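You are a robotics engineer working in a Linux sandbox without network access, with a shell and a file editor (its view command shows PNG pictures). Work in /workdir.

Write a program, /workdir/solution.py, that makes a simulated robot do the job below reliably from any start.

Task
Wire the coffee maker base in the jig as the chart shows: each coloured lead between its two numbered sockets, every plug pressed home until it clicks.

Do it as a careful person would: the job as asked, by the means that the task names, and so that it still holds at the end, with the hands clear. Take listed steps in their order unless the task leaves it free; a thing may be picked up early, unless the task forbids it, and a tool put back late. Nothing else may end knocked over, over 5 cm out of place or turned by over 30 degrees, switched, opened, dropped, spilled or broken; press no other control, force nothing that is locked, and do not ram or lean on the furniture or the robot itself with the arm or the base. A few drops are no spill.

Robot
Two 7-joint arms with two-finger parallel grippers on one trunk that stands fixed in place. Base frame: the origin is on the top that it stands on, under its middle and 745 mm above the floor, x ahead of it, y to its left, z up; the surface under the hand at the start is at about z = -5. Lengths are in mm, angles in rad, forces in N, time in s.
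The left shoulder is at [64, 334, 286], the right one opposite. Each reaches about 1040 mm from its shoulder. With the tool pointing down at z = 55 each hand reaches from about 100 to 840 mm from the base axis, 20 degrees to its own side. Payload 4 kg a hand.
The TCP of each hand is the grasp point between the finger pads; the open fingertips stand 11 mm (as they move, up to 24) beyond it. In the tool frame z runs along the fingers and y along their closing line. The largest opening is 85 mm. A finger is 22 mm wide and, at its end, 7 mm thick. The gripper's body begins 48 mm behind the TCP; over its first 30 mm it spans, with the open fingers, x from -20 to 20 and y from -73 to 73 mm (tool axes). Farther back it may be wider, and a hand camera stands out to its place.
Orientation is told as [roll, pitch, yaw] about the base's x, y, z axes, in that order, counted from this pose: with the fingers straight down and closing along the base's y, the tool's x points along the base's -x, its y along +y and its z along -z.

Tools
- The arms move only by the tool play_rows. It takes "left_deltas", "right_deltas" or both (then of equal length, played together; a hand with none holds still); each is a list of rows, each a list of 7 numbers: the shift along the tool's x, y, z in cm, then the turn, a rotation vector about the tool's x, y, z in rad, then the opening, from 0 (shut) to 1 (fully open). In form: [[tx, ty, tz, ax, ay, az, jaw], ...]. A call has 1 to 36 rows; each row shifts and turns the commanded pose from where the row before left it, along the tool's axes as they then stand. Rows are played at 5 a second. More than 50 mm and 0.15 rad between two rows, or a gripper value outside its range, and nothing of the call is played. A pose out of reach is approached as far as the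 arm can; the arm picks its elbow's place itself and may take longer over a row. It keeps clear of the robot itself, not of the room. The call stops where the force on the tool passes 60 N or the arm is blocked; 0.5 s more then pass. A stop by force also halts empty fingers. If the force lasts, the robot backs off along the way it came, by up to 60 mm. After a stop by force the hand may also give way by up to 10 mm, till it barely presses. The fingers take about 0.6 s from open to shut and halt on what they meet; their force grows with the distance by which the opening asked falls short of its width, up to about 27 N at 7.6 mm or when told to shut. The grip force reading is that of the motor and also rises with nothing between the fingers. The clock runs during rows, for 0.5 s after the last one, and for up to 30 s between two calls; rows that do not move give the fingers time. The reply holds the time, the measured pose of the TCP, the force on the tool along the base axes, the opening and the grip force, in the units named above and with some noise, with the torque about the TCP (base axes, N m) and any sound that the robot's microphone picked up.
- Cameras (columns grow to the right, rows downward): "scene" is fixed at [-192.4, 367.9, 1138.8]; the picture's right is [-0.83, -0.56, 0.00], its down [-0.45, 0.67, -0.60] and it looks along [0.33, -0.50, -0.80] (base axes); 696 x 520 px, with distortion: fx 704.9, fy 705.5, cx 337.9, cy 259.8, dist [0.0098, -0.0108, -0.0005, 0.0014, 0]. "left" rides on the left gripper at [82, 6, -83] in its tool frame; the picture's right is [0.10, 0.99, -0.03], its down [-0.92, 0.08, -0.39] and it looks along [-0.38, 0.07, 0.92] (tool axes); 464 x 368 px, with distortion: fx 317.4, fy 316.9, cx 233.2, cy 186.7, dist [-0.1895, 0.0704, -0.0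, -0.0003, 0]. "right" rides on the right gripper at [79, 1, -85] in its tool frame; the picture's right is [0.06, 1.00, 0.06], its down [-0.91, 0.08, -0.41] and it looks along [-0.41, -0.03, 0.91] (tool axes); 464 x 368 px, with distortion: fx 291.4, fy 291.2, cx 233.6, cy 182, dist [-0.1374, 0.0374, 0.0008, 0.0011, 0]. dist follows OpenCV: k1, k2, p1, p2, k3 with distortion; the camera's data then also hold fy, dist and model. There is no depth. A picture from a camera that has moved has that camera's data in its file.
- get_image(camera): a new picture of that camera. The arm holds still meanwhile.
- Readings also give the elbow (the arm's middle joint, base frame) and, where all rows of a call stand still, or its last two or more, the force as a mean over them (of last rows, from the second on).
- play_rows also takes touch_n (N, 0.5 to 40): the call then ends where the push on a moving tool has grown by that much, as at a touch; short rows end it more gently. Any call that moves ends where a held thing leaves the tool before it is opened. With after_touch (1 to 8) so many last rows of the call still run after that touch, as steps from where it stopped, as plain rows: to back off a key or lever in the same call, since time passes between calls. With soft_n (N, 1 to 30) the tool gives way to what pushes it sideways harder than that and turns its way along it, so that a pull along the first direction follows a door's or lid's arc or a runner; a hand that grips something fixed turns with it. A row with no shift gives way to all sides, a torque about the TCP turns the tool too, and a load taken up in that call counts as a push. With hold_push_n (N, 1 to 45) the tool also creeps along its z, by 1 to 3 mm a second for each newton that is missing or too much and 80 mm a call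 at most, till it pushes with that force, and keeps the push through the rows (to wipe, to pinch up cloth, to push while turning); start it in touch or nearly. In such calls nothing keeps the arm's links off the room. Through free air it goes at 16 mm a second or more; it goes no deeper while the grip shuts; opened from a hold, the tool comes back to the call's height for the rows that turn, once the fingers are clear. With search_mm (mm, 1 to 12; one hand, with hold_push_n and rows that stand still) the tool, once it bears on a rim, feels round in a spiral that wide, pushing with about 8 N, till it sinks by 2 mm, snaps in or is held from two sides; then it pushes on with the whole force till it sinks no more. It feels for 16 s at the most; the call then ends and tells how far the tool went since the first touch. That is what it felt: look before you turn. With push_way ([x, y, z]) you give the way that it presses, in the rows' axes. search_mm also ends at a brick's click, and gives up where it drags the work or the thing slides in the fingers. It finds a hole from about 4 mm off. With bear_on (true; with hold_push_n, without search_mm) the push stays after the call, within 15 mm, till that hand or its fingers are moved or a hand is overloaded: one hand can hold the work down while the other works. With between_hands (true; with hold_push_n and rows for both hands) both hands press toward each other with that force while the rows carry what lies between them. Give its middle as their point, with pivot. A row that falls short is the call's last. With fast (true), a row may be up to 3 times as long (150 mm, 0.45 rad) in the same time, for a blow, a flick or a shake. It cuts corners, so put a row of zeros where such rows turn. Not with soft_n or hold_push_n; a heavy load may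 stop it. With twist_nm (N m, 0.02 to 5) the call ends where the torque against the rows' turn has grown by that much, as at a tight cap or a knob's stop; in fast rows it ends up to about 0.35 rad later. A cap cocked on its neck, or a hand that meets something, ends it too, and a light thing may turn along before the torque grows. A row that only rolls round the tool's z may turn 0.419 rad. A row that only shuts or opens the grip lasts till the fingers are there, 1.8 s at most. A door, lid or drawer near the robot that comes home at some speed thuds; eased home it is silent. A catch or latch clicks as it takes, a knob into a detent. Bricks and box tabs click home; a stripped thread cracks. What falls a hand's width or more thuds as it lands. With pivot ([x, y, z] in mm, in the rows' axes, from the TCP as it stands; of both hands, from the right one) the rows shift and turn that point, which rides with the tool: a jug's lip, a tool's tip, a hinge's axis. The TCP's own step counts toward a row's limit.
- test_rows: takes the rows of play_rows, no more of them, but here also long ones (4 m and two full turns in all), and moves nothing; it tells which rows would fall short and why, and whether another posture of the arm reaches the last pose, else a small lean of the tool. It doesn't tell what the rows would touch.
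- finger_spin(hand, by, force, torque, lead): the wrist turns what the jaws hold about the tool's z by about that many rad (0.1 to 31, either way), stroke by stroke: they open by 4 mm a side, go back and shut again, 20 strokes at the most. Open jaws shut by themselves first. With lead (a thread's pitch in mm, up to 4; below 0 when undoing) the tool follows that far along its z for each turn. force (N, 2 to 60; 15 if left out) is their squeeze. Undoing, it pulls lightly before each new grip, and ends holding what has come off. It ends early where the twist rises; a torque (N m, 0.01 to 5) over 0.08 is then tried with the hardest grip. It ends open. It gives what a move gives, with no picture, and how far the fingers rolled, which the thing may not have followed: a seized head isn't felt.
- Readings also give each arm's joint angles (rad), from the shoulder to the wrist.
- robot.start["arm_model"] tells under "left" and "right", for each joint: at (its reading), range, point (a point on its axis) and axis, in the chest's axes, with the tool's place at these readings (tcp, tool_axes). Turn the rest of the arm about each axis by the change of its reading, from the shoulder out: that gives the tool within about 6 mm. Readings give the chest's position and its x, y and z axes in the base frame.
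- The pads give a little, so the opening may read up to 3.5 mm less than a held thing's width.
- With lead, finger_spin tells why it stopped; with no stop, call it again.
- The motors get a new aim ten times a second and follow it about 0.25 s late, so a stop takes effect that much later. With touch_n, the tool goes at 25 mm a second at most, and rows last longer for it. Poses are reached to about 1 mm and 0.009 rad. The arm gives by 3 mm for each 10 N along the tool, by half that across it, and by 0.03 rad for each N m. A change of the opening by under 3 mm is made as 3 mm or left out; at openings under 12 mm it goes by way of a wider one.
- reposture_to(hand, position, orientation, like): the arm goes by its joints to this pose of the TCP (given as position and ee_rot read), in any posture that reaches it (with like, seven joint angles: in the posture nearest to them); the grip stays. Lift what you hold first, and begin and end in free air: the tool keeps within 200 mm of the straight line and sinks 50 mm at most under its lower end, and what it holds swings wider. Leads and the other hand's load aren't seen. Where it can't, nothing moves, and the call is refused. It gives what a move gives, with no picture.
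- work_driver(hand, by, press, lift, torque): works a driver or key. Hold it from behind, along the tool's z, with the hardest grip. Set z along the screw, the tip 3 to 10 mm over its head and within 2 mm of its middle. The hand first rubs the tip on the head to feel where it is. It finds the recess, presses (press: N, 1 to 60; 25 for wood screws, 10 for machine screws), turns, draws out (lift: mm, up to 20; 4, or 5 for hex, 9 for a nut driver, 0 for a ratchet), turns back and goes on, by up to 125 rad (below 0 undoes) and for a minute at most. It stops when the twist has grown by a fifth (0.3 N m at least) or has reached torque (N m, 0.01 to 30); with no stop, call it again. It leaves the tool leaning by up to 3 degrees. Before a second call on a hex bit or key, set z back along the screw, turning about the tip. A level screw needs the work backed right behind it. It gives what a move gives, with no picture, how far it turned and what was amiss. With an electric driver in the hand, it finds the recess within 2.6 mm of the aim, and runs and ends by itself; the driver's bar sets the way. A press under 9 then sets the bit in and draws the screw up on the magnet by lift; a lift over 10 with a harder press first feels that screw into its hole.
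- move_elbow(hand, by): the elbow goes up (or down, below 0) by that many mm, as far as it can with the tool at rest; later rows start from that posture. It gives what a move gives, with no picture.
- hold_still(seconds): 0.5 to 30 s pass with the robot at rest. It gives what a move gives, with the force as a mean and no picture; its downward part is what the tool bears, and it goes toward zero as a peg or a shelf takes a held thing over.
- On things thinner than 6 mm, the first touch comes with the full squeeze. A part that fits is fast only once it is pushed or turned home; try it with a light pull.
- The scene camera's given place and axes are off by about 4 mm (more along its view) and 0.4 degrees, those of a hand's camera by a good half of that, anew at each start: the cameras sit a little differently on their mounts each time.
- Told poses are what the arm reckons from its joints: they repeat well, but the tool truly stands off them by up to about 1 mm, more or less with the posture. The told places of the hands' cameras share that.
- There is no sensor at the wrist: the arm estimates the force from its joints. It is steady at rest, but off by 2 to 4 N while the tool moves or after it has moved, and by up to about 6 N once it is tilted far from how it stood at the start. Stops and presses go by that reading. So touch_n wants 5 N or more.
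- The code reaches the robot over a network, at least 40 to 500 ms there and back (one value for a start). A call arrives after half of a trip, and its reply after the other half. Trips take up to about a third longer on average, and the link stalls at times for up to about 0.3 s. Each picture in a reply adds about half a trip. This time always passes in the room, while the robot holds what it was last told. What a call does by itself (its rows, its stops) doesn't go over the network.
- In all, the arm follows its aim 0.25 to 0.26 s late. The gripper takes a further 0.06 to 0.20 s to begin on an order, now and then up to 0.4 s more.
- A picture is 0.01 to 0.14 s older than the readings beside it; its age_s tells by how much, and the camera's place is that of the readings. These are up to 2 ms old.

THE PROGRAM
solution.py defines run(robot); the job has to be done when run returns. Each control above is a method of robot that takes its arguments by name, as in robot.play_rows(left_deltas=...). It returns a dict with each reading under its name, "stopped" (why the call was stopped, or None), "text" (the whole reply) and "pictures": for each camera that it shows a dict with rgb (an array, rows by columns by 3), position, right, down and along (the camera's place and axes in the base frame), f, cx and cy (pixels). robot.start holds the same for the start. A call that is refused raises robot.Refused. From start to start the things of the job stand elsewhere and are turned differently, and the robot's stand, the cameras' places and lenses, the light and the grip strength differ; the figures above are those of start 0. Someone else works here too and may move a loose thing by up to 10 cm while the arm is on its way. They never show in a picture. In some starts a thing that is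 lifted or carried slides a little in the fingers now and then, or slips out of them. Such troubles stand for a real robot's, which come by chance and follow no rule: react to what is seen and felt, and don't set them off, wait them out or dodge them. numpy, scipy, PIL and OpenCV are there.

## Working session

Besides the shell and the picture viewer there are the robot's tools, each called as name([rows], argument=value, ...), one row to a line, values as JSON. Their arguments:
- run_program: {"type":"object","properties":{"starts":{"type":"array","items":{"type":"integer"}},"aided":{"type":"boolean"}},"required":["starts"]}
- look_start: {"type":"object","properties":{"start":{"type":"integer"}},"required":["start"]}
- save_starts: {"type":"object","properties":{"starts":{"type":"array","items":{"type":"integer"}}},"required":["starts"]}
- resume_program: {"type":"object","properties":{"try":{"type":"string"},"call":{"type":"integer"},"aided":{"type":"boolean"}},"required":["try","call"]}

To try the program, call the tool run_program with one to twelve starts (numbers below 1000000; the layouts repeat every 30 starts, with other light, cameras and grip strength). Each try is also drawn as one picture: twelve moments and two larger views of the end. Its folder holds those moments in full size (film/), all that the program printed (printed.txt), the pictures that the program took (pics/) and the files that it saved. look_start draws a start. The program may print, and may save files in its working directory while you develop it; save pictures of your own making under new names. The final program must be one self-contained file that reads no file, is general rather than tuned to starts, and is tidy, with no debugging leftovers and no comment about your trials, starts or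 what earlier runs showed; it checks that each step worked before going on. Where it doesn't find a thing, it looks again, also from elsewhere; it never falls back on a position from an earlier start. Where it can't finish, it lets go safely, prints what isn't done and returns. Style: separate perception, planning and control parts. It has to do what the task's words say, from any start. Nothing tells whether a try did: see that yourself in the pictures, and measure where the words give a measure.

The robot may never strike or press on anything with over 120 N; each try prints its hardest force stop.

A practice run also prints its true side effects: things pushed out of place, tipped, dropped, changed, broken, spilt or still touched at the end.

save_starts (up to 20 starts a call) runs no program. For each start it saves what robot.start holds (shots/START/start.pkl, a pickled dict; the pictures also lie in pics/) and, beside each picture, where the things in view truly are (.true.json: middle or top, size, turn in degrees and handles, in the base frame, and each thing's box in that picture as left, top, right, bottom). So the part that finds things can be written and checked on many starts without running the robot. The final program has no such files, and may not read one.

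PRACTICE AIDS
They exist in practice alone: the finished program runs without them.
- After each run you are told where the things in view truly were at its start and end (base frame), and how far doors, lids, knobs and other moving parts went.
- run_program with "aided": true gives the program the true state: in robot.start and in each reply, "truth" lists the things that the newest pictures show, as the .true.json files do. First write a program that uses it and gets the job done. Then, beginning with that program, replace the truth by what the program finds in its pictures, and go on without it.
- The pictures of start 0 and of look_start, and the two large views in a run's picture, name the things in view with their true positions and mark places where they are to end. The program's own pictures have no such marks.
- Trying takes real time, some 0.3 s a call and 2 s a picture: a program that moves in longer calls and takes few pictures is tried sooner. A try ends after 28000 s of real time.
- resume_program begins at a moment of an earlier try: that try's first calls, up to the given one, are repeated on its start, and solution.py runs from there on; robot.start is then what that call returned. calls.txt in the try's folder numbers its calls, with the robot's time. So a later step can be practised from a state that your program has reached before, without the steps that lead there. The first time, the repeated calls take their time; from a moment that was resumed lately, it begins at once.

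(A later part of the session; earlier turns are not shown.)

```bash
cd /workdir && ls -la . src dev runs && wc -l src/*.py dev/*.py && cat dev/build.sh
```

```text
.:
total 72
drwxr-xr-x  8 agent agent  4096 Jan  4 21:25 .
drwxr-xr-x 22 root  root   4096 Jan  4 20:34 ..
drwxr-xr-x  2 agent agent  4096 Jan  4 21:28 dev
drwxr-xr-x  2 agent agent  4096 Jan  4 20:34 pics
drwxr-xr-x  8 agent agent  4096 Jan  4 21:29 runs
drwxr-xr-x 40 agent agent  4096 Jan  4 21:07 shots
-rw-r--r--  1 agent agent 40895 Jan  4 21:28 solution.py
drwxr-xr-x  2 agent agent  4096 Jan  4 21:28 src
drwxr-xr-x  3 agent agent  4096 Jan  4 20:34 start0

dev:
total 3720
drwxr-xr-x 2 agent agent    4096 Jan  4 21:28 .
drwxr-xr-x 8 agent agent    4096 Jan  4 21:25 ..
-rwxr-xr-x 1 agent agent     120 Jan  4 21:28 build.sh
-rw-r--r-- 1 agent agent    1055 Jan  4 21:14 cam0.py
-rw-r--r-- 1 agent agent    1059 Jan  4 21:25 common.py
-rw-r--r-- 1 agent agent    1340 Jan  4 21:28 hooks.py
-rw-r--r-- 1 agent agent    2229 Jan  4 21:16 lib0.py
-rw-r--r-- 1 agent agent 1216770 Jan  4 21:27 m1.png
-rw-r--r-- 1 agent agent 1051062 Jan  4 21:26 m2.png
-rw-r--r-- 1 agent agent     624 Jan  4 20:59 mont.py
-rw-r--r-- 1 agent agent    1654 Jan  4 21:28 run_collect.py
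-rw-r--r-- 1 agent agent     383 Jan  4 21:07 st.py
-rw-r--r-- 1 agent agent    1804 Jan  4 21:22 st2.py
-rw-r--r-- 1 agent agent     883 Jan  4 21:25 t1.py
-rw-r--r-- 1 agent agent    1715 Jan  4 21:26 t2.py
-rw-r--r-- 1 agent agent    1053 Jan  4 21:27 t3.py
-rw-r--r-- 1 agent agent     296 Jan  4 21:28 t4.py
-rw-r--r-- 1 agent agent 1472580 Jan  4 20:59 z.png

runs:
total 32
drwxr-xr-x 8 agent agent 4096 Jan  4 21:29 .
drwxr-xr-x 8 agent agent 4096 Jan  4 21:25 ..
drwxr-xr-x 4 agent agent 4096 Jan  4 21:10 004_start0
drwxr-xr-x 4 agent agent 4096 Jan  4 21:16 005_start0
drwxr-xr-x 4 agent agent 4096 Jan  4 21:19 006_start0
drwxr-xr-x 4 agent agent 4096 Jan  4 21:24 007_start0
drwxr-xr-x 4 agent agent 4096 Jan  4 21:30 008_start2
drwxr-xr-x 4 agent agent 4096 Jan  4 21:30 008_start22

src:
total 68
drwxr-xr-x 2 agent agent 4096 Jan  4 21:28 .
drwxr-xr-x 8 agent agent 4096 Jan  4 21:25 ..
-rw-r--r-- 1 agent agent  419 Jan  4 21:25 00_head.py
-rw-r--r-- 1 agent agent 3484 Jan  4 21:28 10_geometry.py
-rw-r--r-- 1 agent agent 5981 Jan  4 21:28 20_models.py
-rw-r--r-- 1 agent agent 3811 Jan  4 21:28 30_view.py
-rw-r--r-- 1 agent agent 1840 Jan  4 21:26 32_sockets.py
-rw-r--r-- 1 agent agent 4231 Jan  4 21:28 33_jig.py
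-rw-r--r-- 1 agent agent 8780 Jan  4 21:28 50_motion.py
-rw-r--r-- 1 agent agent 5216 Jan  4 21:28 70_arm.py
-rw-r--r-- 1 agent agent 4139 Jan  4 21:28 72_cell.py
   16 src/00_head.py
  114 src/10_geometry.py
  137 src/20_models.py
   87 src/30_view.py
   38 src/32_sockets.py
   84 src/33_jig.py
  167 src/50_motion.py
  133 src/70_arm.py
   97 src/72_cell.py
   21 dev/cam0.py
   16 dev/common.py
   25 dev/hooks.py
   32 dev/lib0.py
   12 dev/mont.py
   26 dev/run_collect.py
    8 dev/st.py
   35 dev/st2.py
   16 dev/t1.py
   24 dev/t2.py
   19 dev/t3.py
    5 dev/t4.py
 1112 total
#!/bin/bash
cd /workdir; cat src/*.py "$@" > solution.py; python3 -c "import ast;ast.parse(open('solution.py').read())"
```

```bash
cd /workdir && cat src/00_head.py src/10_geometry.py src/20_models.py src/30_view.py
```

```text
"""Wires the coffee maker base in its jig as the chart shows.

Lengths are in mm, angles in rad and forces in N; places are in the base frame
unless a name says otherwise.
"""

import functools
import itertools
from dataclasses import dataclass, field

import cv2
import numpy as np
from scipy import ndimage
from scipy.optimize import least_squares, linear_sum_assignment
from scipy.spatial.transform import Rotation

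# =============================================================================
# Geometry
# =============================================================================

UP = np.array([0.0, 0.0, 1.0])
TOOL_DOWN = np.diag([-1.0, 1.0, -1.0])
CORNERS = np.array(list(itertools.product((-1.0, 1.0), repeat=3)))


def norm(v):
    return np.linalg.norm(v, axis=-1)


def unit(v):
    v = np.asarray(v, float)
    return v / np.maximum(norm(v), 1e-9)[..., None]


def wrap(angle):
    return (angle + np.pi) % (2 * np.pi) - np.pi


def rot(vector):
    return Rotation.from_rotvec(vector).as_matrix()


def rot_z(angle):
    return rot(np.multiply.outer(angle, UP))


def rot_vector(matrix):
    return Rotation.from_matrix(matrix).as_rotvec()


def swing(a, b):
    """The smallest rotation that takes the unit vector a to b."""
    axis = np.cross(a, b)
    angle = np.arctan2(norm(axis), np.sum(np.multiply(a, b), -1))
    return rot(unit(axis) * np.asarray(angle)[..., None])


def heading(v):
    return np.arctan2(v[..., 1], v[..., 0])


def level(angle):
    """The level unit vector with this heading."""
    return np.stack([np.cos(angle), np.sin(angle), np.zeros_like(angle)], -1)


class Pose:
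    """A rigid frame: origin p, and its axes as the columns of R."""

    def __init__(self, p=(0.0, 0.0, 0.0), R=None):
        self.p = np.array(p, float)
        self.R = np.eye(3) if R is None else np.array(R, float)

    def __matmul__(self, other):
        return Pose(self.p + self.R @ other.p, self.R @ other.R)

    def inverse(self):
        return Pose(-self.R.T @ self.p, self.R.T)

    def outward(self, points):
        return np.asarray(points, float) @ self.R.T + self.p

    def inward(self, points):
        return (np.asarray(points, float) - self.p) @ self.R

    def shifted(self, by):
        return Pose(self.p + by, self.R)

    def nudged(self, twist):
        """Shifted by twist[:3] and turned by twist[3:], both in its own axes."""
        return self @ Pose(twist[:3], rot(twist[3:6]))

    def angle_to(self, other):
        return float(norm(rot_vector(self.R.T @ other.R)))


class Box:
    """A solid box, given by two opposite corners in a frame."""

    def __init__(self, frame, low, high):
        low, high = np.asarray(low, float), np.asarray(high, float)
        self.pose = Pose(frame.outward((low + high) / 2), frame.R)
        self.half = np.abs(high - low) / 2

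    def distance(self, points):
        """Signed distance of points from the surface."""
        q = np.abs(self.pose.inward(points)) - self.half
        return norm(np.maximum(q, 0)) + np.minimum(q.max(-1), 0)

    def hides(self, eye, points, grown=0.0):
        """Whether the box lies between the eye and each point."""
        start = self.pose.inward(eye)
        way = self.pose.inward(points) - start
        way = np.where(np.abs(way) < 1e-9, 1e-9, way)
        a, b = (-self.half - grown - start) / way, (self.half + grown - start) / way
        enter, leave = np.minimum(a, b).max(-1), np.maximum(a, b).min(-1)
        return (enter < leave) & (enter < 1) & (leave > 0)


class Rod:
    """A solid capsule between two points."""

    def __init__(self, a, b, radius):
        self.a, self.way, self.radius = np.asarray(a, float), np.subtract(b, a), radius

    def distance(self, points):
        along = np.clip((points - self.a) @ self.way / max(self.way @ self.way, 1e-9), 0, 1)
        return norm(points - self.a - along[..., None] * self.way) - self.radius


# =============================================================================
# Models: the shapes of the parts at their nominal size, and of the robot
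# =============================================================================

# The jig's frame lies on the bench under its middle, with x from its front to its back.
SOCKET_TOP = 46.0
SOCKET_RADIUS = 3.6
SOCKETS = {1: (-45, 80), 2: (0, 80), 3: (-52, 15), 4: (-52, -25),
           5: (-30, -82), 6: (35, -82), 7: (45, 80), 8: (10, -5)}
JIG_PARTS = [  # paint, low corner, high corner
    ("steel", (-100, -130, -20), (100, 130, 10)),
    ("black", (-80, -110, 0), (80, 110, 14)),
    *[("black", (s * 76, -110, 0), (s * 80, 110, 40)) for s in (-1, 1)],
    *[("black", (-80, s * 106, 0), (80, s * 110, 40)) for s in (-1, 1)],
    ("steel", (-26, -50, 0), (50, 26, 27)),
    ("white", (-64, 68, 0), (64, 104, 46)),
    ("white", (-56, -100, 0), (-18, -69, 46)),
    ("white", (23, -100, 0), (61, -69, 46)),
    ("red", (-75, -50, 14), (-40, 40, 46)),
    ("brass", (-1, -30, 16), (22, 6, 46)),
    *[("blue", (s * 74, t * 48, 10), (s * 98, t * 72, 48)) for s in (-1, 1) for t in (-1, 1)],
]
PAINTS = {"bench": (105, 125, 135), "steel": (130, 132, 135), "black": (35, 35, 35), "white": (205, 205, 195),
          "red": (140, 45, 50), "brass": (150, 125, 70), "blue": (55, 100, 170)}
RACK_OFFSET = 175.0
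RACK_HALF = np.array([95.0, 15.0, 16.0])
RACK_HOLES = (-72.0, -27.0, 27.0, 72.0)

# A plug's frame lies where the pin leaves the body, with z away from the pin and y along the sleeve.
BODY_HALF = np.array([7.0, 7.0, 10.0])
BODY_MIDDLE = np.array([0.0, 0.0, 10.0])
BODY_ROUNDING = 2.0
PIN_LENGTH = 10.0
SLEEVE_END = np.array([0.0, 15.0, 7.8])
SLEEVE_RADIUS = 2.9
CORD_RADIUS = 1.5

# The chart's frame lies in its face, at the middle of its lower edge, with x up the slope and y to the left.
CHART_WIDTH, CHART_LENGTH, CHART_SLOPE = 420.0, 300.0, np.radians(62.0)
PLAN_ORIGIN, PLAN_SCALE, PLAN_DOT = np.array([137.0, 63.0]), 1.235, 14.5

FINGER_HALF_WIDTH = 11.0
HAND_BALLS = np.array(  # x, y, z, radius in the tool frame: knuckles, palm, wrist, cameras
    [(0, s * y, z, r) for s in (-1, 1) for y, z, r in ((26, -30, 17), (37, -45, 20), (50, -66, 21), (18, -66, 24))]
    + [(0, 0, z, 42) for z in (-105, -135, -165, -200, -235)] + [(0, 0, -275, 48), (0, 0, -310, 55)]
    + [(80, 0, -97, 28), (55, 0, -114, 16), (-46, 0, -92, 22), (-46, 0, -112, 22)]
    + [(56, y, -160, 24) for y in (-28, 0, 28)], float)
COLUMN_RADIUS = 52.0
MAST = [Rod((0, 0, 0), (0, 0, 90), 62), Rod((0, 0, 125), (60, 0, 125), 40), Rod((20, 0, 130), (-60, 0, 700), 28)]


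def fingertip_reach(opening):
    """How far the fingertips stand beyond the TCP."""
    return np.sqrt(57.15 ** 2 - (opening / 2 - 5.0) ** 2) - 33.0


def finger_boxes(tool, opening):
    tip, pad = fingertip_reach(opening), opening / 2
    parts = [(11, 0, 7, -6, 0), (11, 0, 13.5, -38, -5), (14, 0, 17, -44, -36), (18, 0, 30, -60, -42),
             (20, -3, 45, -80, -55)]
    return [Box(tool, (-x, side * (pad + y0), tip + z0), (x, side * (pad + y1), tip + z1))
            for side in (-1, 1) for x, y0, y1, z0, z1 in parts]


def finger_points(shut, wide):
    """Points on the space that the fingers sweep between two openings, in the tool frame."""
    tip, inner, outer = fingertip_reach(shut), shut / 2, wide / 2
    points = [(x, y, 0) for x in np.linspace(-11, 11, 7) for y in (inner, (inner + outer + 7) / 2, outer + 7)]
    points += [(x, y, -back) for x in (-11, 11) for y in (inner, outer + 7) for back in (3, 6, 10, 15, 21, 28, 36)]
    points += [(x, outer + 13.5, -back) for x in (-9, -3, 3, 9) for back in (5, 10, 16, 24, 34)]
    points = np.array(points) + (0, 0, tip)
    return np.r_[points, points * (1, -1, 1)]


class Jig:
    """The coffee maker base in its jig, with the two lead racks beside it."""

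    def __init__(self, state):
        self.state = np.array(state, float)
        self.pose, self.scale = Pose(state[:3], rot_z(state[3])), float(state[4])
        self.bench = float(state[2])

    def socket(self, number):
        return self.pose.outward(self.scale * np.array([*SOCKETS[number], SOCKET_TOP]))

    def rack_holes(self):
        return self.pose.outward([(x * self.scale, side * RACK_OFFSET, RACK_HALF[2] * self.scale)
                                  for side in (-1, 1) for x in RACK_HOLES])

    def parts(self):
        """Pairs of paint and box."""
        parts = [(paint, Box(self.pose, np.multiply(low, self.scale), np.multiply(high, self.scale)))
                 for paint, low, high in JIG_PARTS]
        half = RACK_HALF * self.scale
        return parts + [("white", Box(self.pose @ Pose((0, side * RACK_OFFSET, 0)), -half, half)) for side in (-1, 1)]

    def hides(self, eye, points, grown=0.0):
        return np.any([box.hides(eye, points, grown) for _, box in self.parts], 0)

    def distance(self, points):
        """Distance from the jig, the racks and the bench."""
        return np.min([box.distance(points) for _, box in self.parts] + [points[..., 2] - self.bench], 0)


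@dataclass
class Chart:
    pose: Pose
    scale: float
    wiring: dict  # colour: its two socket numbers, in the order of the chart's list

    def box(self):
        half, length = CHART_WIDTH * self.scale / 2 + 10, CHART_LENGTH * self.scale + 10
        return Box(self.pose, (-80, -half, -120), (length, half, 6))


@dataclass(eq=False)
class Plug:
    colour: str
    pose: Pose
    scale: float
    socket: int = 0  # the socket that it is home in

    def at(self, points):
        return self.pose.outward(np.multiply(points, self.scale))

    @property
    def middle(self):
        return self.at(BODY_MIDDLE)

    def body(self):
        return Box(self.pose, (BODY_MIDDLE - BODY_HALF) * self.scale, (BODY_MIDDLE + BODY_HALF) * self.scale)

    def sleeve(self):
        return Rod(self.at(SLEEVE_END * (1, 0.5, 1)), self.at(SLEEVE_END * (1, 1.3, 1)), SLEEVE_RADIUS * self.scale)


# =============================================================================
# Perception
# =============================================================================

class Mount:
    """How a hand camera truly sits, as a twist away from its told place."""

    def __init__(self):
        self.twist = np.zeros(6)
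        self.doubt = np.inf


class View:
    """One picture of a hand camera, with the hand's state when it was taken."""

    def __init__(self, picture, mount, tool, opening):
        self.rgb = np.ascontiguousarray(picture["rgb"], np.uint8)
        self.size = np.array(self.rgb.shape[1::-1])
        self.focal = np.array([picture["f"], picture.get("fy", picture["f"])], float)
        self.centre = np.array([picture["cx"], picture["cy"]], float)
        self.lens = np.array(picture.get("dist", np.zeros(5)), float)
        u, _, v = np.linalg.svd(np.array([picture[k] for k in ("right", "down", "along")], float).T)
        self.told = Pose(picture["position"], u @ v)
        self.mount, self.tool, self.opening = mount, tool, opening
        self.sockets = {}
        self.update()

    def update(self):
        """Takes over the newest estimate of the mount."""
        self.pose = self.told.nudged(self.mount.twist)
        self.__dict__.pop("unhidden", None)

    def pixels(self, local):
        """Pixels of points in the camera's own frame."""
        k1, k2, p1, p2, k3 = self.lens
        flat = np.clip(local[..., :2] / np.maximum(local[..., 2:], 1e-3), -1.5, 1.5)
        x, y = flat[..., 0], flat[..., 1]
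        r2 = x * x + y * y
        gain = 1 + r2 * (k1 + r2 * (k2 + r2 * k3))
        bent = np.stack([x * gain + 2 * p1 * x * y + p2 * (r2 + 2 * x * x),
                         y * gain + 2 * p2 * x * y + p1 * (r2 + 2 * y * y)], -1)
        return np.where(r2[..., None] < 1.7, bent, 2 * flat) * self.focal + self.centre

    def project(self, points):
        return self.pixels(self.pose.inward(points))

    def rays(self, pixels):
        flat = ((np.asarray(pixels, float) - self.centre) / self.focal).reshape(-1, 1, 2)
        flat = cv2.undistortPointsIter(flat, np.eye(3), self.lens, None, None, (3, 30, 1e-8))
        local = np.c_[flat.reshape(-1, 2), np.ones(len(flat))]
        return unit(local @ self.pose.R.T).reshape(np.shape(pixels)[:-1] + (3,))

    def on_plane(self, pixels, point, normal=UP):
        rays = self.rays(pixels)
        return self.pose.p + rays * (np.dot(point - self.pose.p, normal) / (rays @ normal))[..., None]

    def mm_per_pixel(self, point):
        return norm(point - self.pose.p) / self.focal[0]

    def unhidden(self):
        """1 where the hand's own fingers don't cover the picture."""
        mask = np.ones(self.rgb.shape[:2], np.float32)
        for box in finger_boxes(self.tool, self.opening):
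            outline = self.project(box.pose.outward(CORNERS * (box.half + 0.7)))
            cv2.fillConvexPoly(mask, cv2.convexHull(np.round(outline).astype(np.int32)), 0)
        return mask

    def shows(self, points):
        return sample(self.unhidden, self.project(points)) > 0.99


def sample(image, pixels):
    """Interpolated values of an image; 0 outside it."""
    flat = np.asarray(pixels, np.float32).reshape(-1, 2)
    grid = np.resize(flat, (len(flat) // 512 + 1, 512, 2))
    values = cv2.remap(image, grid, None, cv2.INTER_LINEAR)
    values = values.reshape((-1,) + image.shape[2:])[:len(flat)]
    return values.reshape(np.shape(pixels)[:-1] + image.shape[2:])


def plane_grid(frame, half_x, half_y, step):
    """Points of a frame's x-y plane: rows along y, columns along x."""
    x, y = np.meshgrid(*(step * np.arange(-round(h / step), round(h / step) + 1) for h in (half_x, half_y)))
    return frame.outward(np.stack([x, y, np.zeros_like(x)], -1))
```

```bash
cd /workdir && cat src/32_sockets.py src/33_jig.py src/50_motion.py
```

```text
def find_socket(view, guess, scale, reach):
    """The pixel of the round socket near a guessed place, or None if it isn't plainly seen."""
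    slant = unit(view.pose.p - guess)[2]
    if slant < 0.4 or view.mm_per_pixel(guess) / slant > 1.9 or not view.shows(guess):
        return None
    step, span = 0.25, 6.0 * scale
    image = view.rgb.astype(np.float32)
    grid = plane_grid(Pose(guess), reach + span, reach + span, step)
    patch = sample(image, view.project(grid))
    spots = plane_grid(Pose(), span, span, step)
    inside = (norm(spots) < span).astype(np.float32)
    disc = np.clip(0.5 + (SOCKET_RADIUS * scale - norm(spots)) / 1.5, 0, 1).astype(np.float32)
    disc = (disc - (disc * inside).sum() / inside.sum()) * inside
    spread = cv2.filter2D(patch ** 2, -1, inside) - cv2.filter2D(patch, -1, inside) ** 2 / inside.sum()
    match = (cv2.filter2D(patch, -1, disc) ** 2).sum(-1) / (spread.sum(-1) + 30 * inside.sum())
    match[norm(grid - guess) > reach] = 0
    centre = grid[np.unravel_index(match.argmax(), match.shape)]

    spots = spots[inside > 0]
    rings = np.clip(1 - np.abs(norm(spots)[:, None] / span * 8 - np.arange(9)), 0, None)
    basis = np.linalg.qr(np.c_[rings, spots[:, :2]])[0]

    def colours(shift):
        return sample(image, view.project(centre + spots + shift))

    def unround(shift):
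        values = colours(shift)
        return (values - basis @ (basis.T @ values)).ravel()

    for _ in range(4):
        slopes = [(unround(d) - unround(-d)) / 0.6 for d in 0.3 * np.eye(3)[:2]]
        centre[:2] -= np.clip(np.linalg.lstsq(np.transpose(slopes), unround(0), rcond=None)[0], -0.5, 0.5)
    contrast = colours(0).var(0).mean()
    if contrast < 60 or unround(0).var() > 0.07 * contrast or not view.shows(centre + spots).all():
        return None
    return view.project(centre)


def paint_features(rgb):
    """Brightness, redness and blueness, in terms that a change of light only shifts."""
    red, green, blue = np.moveaxis(np.log(np.asarray(rgb, np.float32) + 25), -1, 0)
    return np.stack([(red + green + blue) / 3, 2 * (red - green), 1.5 * (blue - red)], -1)


def find_jig(view, bench):
    """The jig's rough place, by matching its plan with the picture as seen from above; or None."""
    step = 3.0
    middle = view.on_plane(view.centre, np.array([0, 0, bench + SOCKET_TOP - 3]))
    grid = plane_grid(Pose(middle), 360, 360, step)
    seen = view.shows(grid)
    ground = paint_features(sample(cv2.GaussianBlur(view.rgb, (0, 0), 0.8), view.project(grid)))
    ground[~seen] = np.median(ground[seen], 0)

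    def match(yaw, scale):
        c, s = abs(np.cos(yaw)), abs(np.sin(yaw))
        spots = plane_grid(Pose(R=rot_z(-yaw)), 105 * c + 125 * s, 105 * s + 125 * c, step)[..., :2] / scale
        plan = np.tile(np.float32(PAINTS["bench"]), spots.shape[:2] + (1,))
        for paint, a, b in JIG_PARTS:
            plan[np.all((spots > np.minimum(a, b)[:2]) & (spots < np.maximum(a, b)[:2]), -1)] = PAINTS[paint]
        plan = cv2.GaussianBlur(paint_features(plan), (0, 0), 0.8)
        _, score, _, (col, row) = cv2.minMaxLoc(cv2.matchTemplate(ground, plan, cv2.TM_CCOEFF_NORMED))
        return score, yaw, scale, tuple(grid[row + plan.shape[0] // 2, col + plan.shape[1] // 2, :2])

    rough = max(match(yaw, 1.0) for yaw in np.radians(np.arange(-180, 180, 6)))[1]
    score, yaw, scale, place = max(match(rough + turn, scale) for turn in np.radians(np.arange(-4, 4.1, 1))
                                   for scale in np.arange(0.88, 1.13, 0.02))
    return Jig([*place, bench, yaw, scale]) if score > 0.5 else None


class Survey:
    """Fits the jig's place and size, and the cameras' true mounts, to the sockets seen in all pictures."""

    MOUNT_SPREAD = np.array([2.0, 2.0, 3.0, 0.004, 0.004, 0.004])
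    JIG_SPREAD = np.array([20.0, 20.0, 10.0, 0.1, 0.05])
    TOOL_SPREAD = 0.25

    def __init__(self, jig):
        self.jig = self.first = jig
        self.views = []

    def add(self, view, taken=()):
        known = sum(other.mount is view.mount for other in self.views) >= 3
        for number in SOCKETS.keys() - set(taken):
            pixel = find_socket(view, self.jig.socket(number), self.jig.scale, 2.5 if known else 8.0)
            if pixel is not None:
                view.sockets[number] = pixel
        if len(view.sockets) >= (2 if known else 3):
            self.views.append(view)
            self.adjust()
        view.update()

    def misses(self, view, jig, twist):
        """The sockets' errors in one picture, in standard deviations; a shift of them all weighs less."""
        places = np.array([jig.socket(number) for number in view.sockets])
        size = view.mm_per_pixel(places)[:, None]
        error = (view.pixels(view.told.nudged(twist).inward(places)) - list(view.sockets.values())) * size
        noise = 0.04 + 0.12 * size
        common = 1 - 1 / np.sqrt(1 + len(places) * (self.TOOL_SPREAD / noise.mean()) ** 2)
        return ((error - common * error.mean(0)) / noise).ravel()

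    def adjust(self):
        mounts = list(dict.fromkeys(view.mount for view in self.views))

        def unpack(x):
            return (Jig(self.first.state + x[:5] * self.JIG_SPREAD),
                    dict(zip(mounts, x[5:].reshape(-1, 6) * self.MOUNT_SPREAD)))

        def residuals(x):
            jig, twists = unpack(x)
            return np.concatenate([x] + [self.misses(view, jig, twists[view.mount]) for view in self.views])

        start = np.concatenate([(self.jig.state - self.first.state) / self.JIG_SPREAD]
                               + [mount.twist / self.MOUNT_SPREAD for mount in mounts])
        fit = least_squares(residuals, start, loss="soft_l1", f_scale=1.5, x_scale="jac", max_nfev=40)
        self.jig, twists = unpack(fit.x)
        spread = np.sqrt(np.diag(np.linalg.pinv(fit.jac.T @ fit.jac)))[5:].reshape(-1, 6) * self.MOUNT_SPREAD
        for mount, doubt in zip(mounts, spread):
            mount.twist, mount.doubt = twists[mount], float(norm(doubt[:3]))
        for view in self.views:
            view.update()


# =============================================================================
# Planning
# =============================================================================

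TRAVEL_HEIGHT = 95.0  # of the fingertips over the bench: above plugs and cords


class Reach:
    """What one arm can do, judged from the place of its wrist with the elbow up. Takes many poses at once."""

    def __init__(self, model, chest):
        points = chest.outward(model["point"])
        self.shoulder = np.array([*points[0, :2], points[1, 2]])
        self.upper, self.fore = norm(points[3] - points[1]), norm(points[5] - points[3])
        self.hand = norm(chest.outward(model["tcp"]) - points[5])
        self.near, self.far = (self.span(bend) for bend in (model["range"][3][1], 0.25))
        self.max_bend, self.max_spin = model["range"][5][1], model["range"][6][1]
        self.spin_sign = np.sign(np.dot(model["axis"][6], model["tool_axes"][2]))

    def span(self, bend):
        return np.sqrt(self.upper ** 2 + self.fore ** 2 + 2 * self.upper * self.fore * np.cos(bend))

    def wrist(self, p, pointing):
        return p - self.hand * pointing

    def elbow(self, wrist):
        span = np.clip(norm(wrist - self.shoulder), self.near, self.far)[..., None]
        out = unit(wrist - self.shoulder)
        along = (self.upper ** 2 - self.fore ** 2 + span ** 2) / (2 * span)
        return self.shoulder + along * out + np.sqrt(self.upper ** 2 - along ** 2) * unit(UP - out * out[..., 2:])

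    def neutral(self, p, pointing):
        """The tool's axes with the last joint at the middle of its range."""
        return swing(-UP, pointing) @ rot_z(heading(self.wrist(p, pointing) - self.shoulder) + np.pi) @ TOOL_DOWN

    def spin(self, p, R):
        local = np.swapaxes(self.neutral(p, R[..., 2]), -1, -2) @ R
        return np.arctan2(local[..., 1, 0], local[..., 0, 0])

    def slack(self, p, R):
        """Roughly how many mm a pose lies within the arm's limits."""
        wrist = self.wrist(p, R[..., 2])
        span = norm(wrist - self.shoulder)
        bend = np.arccos(np.clip(np.sum(unit(wrist - self.elbow(wrist)) * R[..., 2], -1), -1, 1))
        return np.min([span - self.near, self.far - span, norm((wrist - self.shoulder)[..., :2]) - 190,
                       wrist[..., 0] - self.shoulder[0] + 60, 200 * (self.max_bend - bend),
                       100 * (self.max_spin - 0.1 - np.abs(self.spin(p, R)))], 0)

    def lean(self, p, pointing):
        """The nearest way to point that keeps the wrist within reach."""
        for _ in range(12):
            out = self.wrist(p, pointing) - self.shoulder
            pointing = unit(p - self.shoulder - unit(out) * np.clip(norm(out), self.near + 8, self.far)[..., None])
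        return pointing


def placed(points, p, R):
    """Points given in a frame, for many places p and axes R of that frame."""
    return points @ np.swapaxes(R, -1, -2) + p[..., None, :]


class Space:
    """The solid things that one arm has to keep clear of."""

    def __init__(self, reach, bench, work, room):
        self.reach, self.bench, self.work, self.room = reach, bench, work, room

    def distance(self, points):
        """Distance from the nearest solid; true up to 60 mm."""
        flat = points.reshape(-1, 3)
        best = flat[:, 2] - self.bench
        for solids, chosen in ((self.work, np.flatnonzero(best < 140)), (self.room, np.arange(len(flat)))):
            if len(chosen):
                part = flat[chosen]
                middle = part.mean(0)
                extent = norm(part - middle).max() + 60
                for solid in solids:
                    if solid.distance(middle) < extent:
                        best[chosen] = np.minimum(best[chosen], solid.distance(part))
        return best.reshape(points.shape[:-1])

    def clearance(self, p, R):
        """Free space round the hand, behind the fingers, and round the forearm."""
        wrist = self.reach.wrist(p, R[..., 2])[..., None, :]
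        forearm = wrist + (self.reach.elbow(wrist) - wrist) * np.array([[0.25], [0.5], [0.75], [1.0]])
        centres = np.concatenate([placed(HAND_BALLS[:, :3], p, R), forearm], -2)
        return (self.distance(centres) - np.r_[HAND_BALLS[:, 3], [50.0] * 4]).min(-1)

    def headroom(self, p, R, opening):
        """How far the whole hand is over the travel height."""
        fingers = placed(finger_points(opening, opening), p, R)[..., 2].min(-1)
        hand = (placed(HAND_BALLS[:, :3], p, R)[..., 2] - HAND_BALLS[:, 3]).min(-1)
        return np.minimum(fingers, hand) - self.bench - TRAVEL_HEIGHT

    def travel_clearance(self, p, R, opening):
        tips = np.array([(0, side * (opening / 2 + 4), fingertip_reach(opening) - 8) for side in (-1, 1)])
        return np.minimum(self.clearance(p, R), self.distance(placed(tips, p, R)).min(-1) - 15)

    def above(self, pose, opening, extra=0.0):
        """The pose lifted to the travel height."""
        return pose.shifted(UP * max(0.0, extra - self.headroom(pose.p, pose.R, opening)))


def routes(space, start, spin, goal, opening, extra=0.0, turn=None):
    """Ways through free air from start to goal, the best first: pairs of poses and the last joint's final spin.

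    With turn, only ways that turn the tool about the vertical by that much are given.
    """
    reach = space.reach
    first = spin + wrap(reach.spin(start.p, start.R) - spin)
    last = reach.spin(goal.p, goal.R)
    needed = min(8.0, *(space.travel_clearance(end.p, end.R, opening) - 2 for end in (start, goal)))
    tilt = rot_vector(swing(start.R[:, 2], goal.R[:, 2]))
    for final in (last, last - np.copysign(2 * np.pi, last)):
        if abs(final) > reach.max_spin + 0.6:
            continue
        for back, up in ((0, 0), (30, 20), (-30, 20), (70, 40), (-70, 40), (120, 80), (-120, 80), (40, 200)):
            length = norm(goal.p - start.p) + 2 * np.hypot(back, up)
            t = np.linspace(0, 1, int(max(length / 25, (abs(final - first) + norm(tilt)) / 0.2)) + 2)[:, None]
            p = start.p + t * (goal.p - start.p) + np.sin(np.pi * t) * (-back, 0, up)
            pointing = reach.lean(p, rot(t * tilt) @ start.R[:, 2])
            R = reach.neutral(p, pointing) @ rot_z(first + t[:, 0] * (final - first))
            R[0], R[-1] = start.R, goal.R
            p[1:-1, 2] += np.maximum(0, extra - space.headroom(p, R, opening))[1:-1]
            if turn is not None and abs(rot_vector(R[1:] @ np.swapaxes(R[:-1], 1, 2))[:, 2].sum() - turn) > np.pi:
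                break
            if space.travel_clearance(p, R, opening).min() >= needed:
                yield [Pose(*pair) for pair in zip(p[1:], R[1:])], final
                break


def viewpoints(space, jig, start, spin, view, target, ranges, earlier, opening, turned=False):
    """Tool poses from which the hand's camera sees a target, the best first.

    They are near the start and look from other sides than the earlier views did; with turned,
    they also differ from these in the tool's axes, which shows how the camera is mounted.
    """
    camera = view.tool.inverse() @ view.pose
    leans = [np.eye(3)] + [rot(tilt * level(way)) for tilt in (0.3, 0.55) for way in np.arange(8) * np.pi / 4]
    axes = (np.array(leans)[:, None] @ rot_z(np.arange(12) * np.pi / 6) @ TOOL_DOWN).reshape(-1, 3, 3)
    axes = np.r_[axes, [start.R]]
    sights = [(0, -0.1, 1)] if turned else [(0, 0, 1), (0, -0.28, 1), (-0.35, -0.1, 1), (0.35, -0.1, 1)]
    spots = camera.outward(np.concatenate([unit(sights) * distance for distance in ranges]))
    R = np.repeat(axes, len(spots), 0)
    p = target - (spots @ np.swapaxes(axes, 1, 2)).reshape(-1, 3)
    keep = (space.reach.slack(p, R) > 12) & (space.headroom(p, R, opening) > 0)
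    p, R = p[keep], R[keep]
    eye = p + R @ camera.p
    sight = unit(eye - target)
    around = target + 4 * CORNERS * (1, 1, 0) + 3 * UP
    cost = (norm(p - start.p) / 250 + np.abs(space.reach.spin(p, R) - spin) * 0.35
            + norm(R[..., 2] - start.R[:, 2]) * 0.5 + (1 + R[:, 2, 2]) * 3 + norm(eye - target) / 70
            + 12 * np.maximum(0, 0.75 - sight[:, 2]) + 4 * jig.hides(eye[:, None], around[None]).mean(-1)
            + np.maximum(0, 40 - space.reach.slack(p, R)) / 40)
    for other in earlier:
        cost += 4 * np.maximum(0, 1 - norm(sight - unit(other.pose.p - target)) / 0.8) ** 1.5
        if turned:
            cost += 5 * np.maximum(0, 1 - norm(R[..., 0] - other.tool.R[:, 0]) / 1.5)
    if not earlier:
        cost += 8 * (1 - sight[:, 2])
    cost[space.travel_clearance(p, R, opening) < 18] = np.inf
    while len(cost) and np.isfinite(cost.min()):
        best = cost.argmin()
        yield Pose(p[best], R[best])
        cost[(norm(p - p[best]) < 60) & (norm((R - R[best]).reshape(-1, 9)) < 0.6)] = np.inf
```

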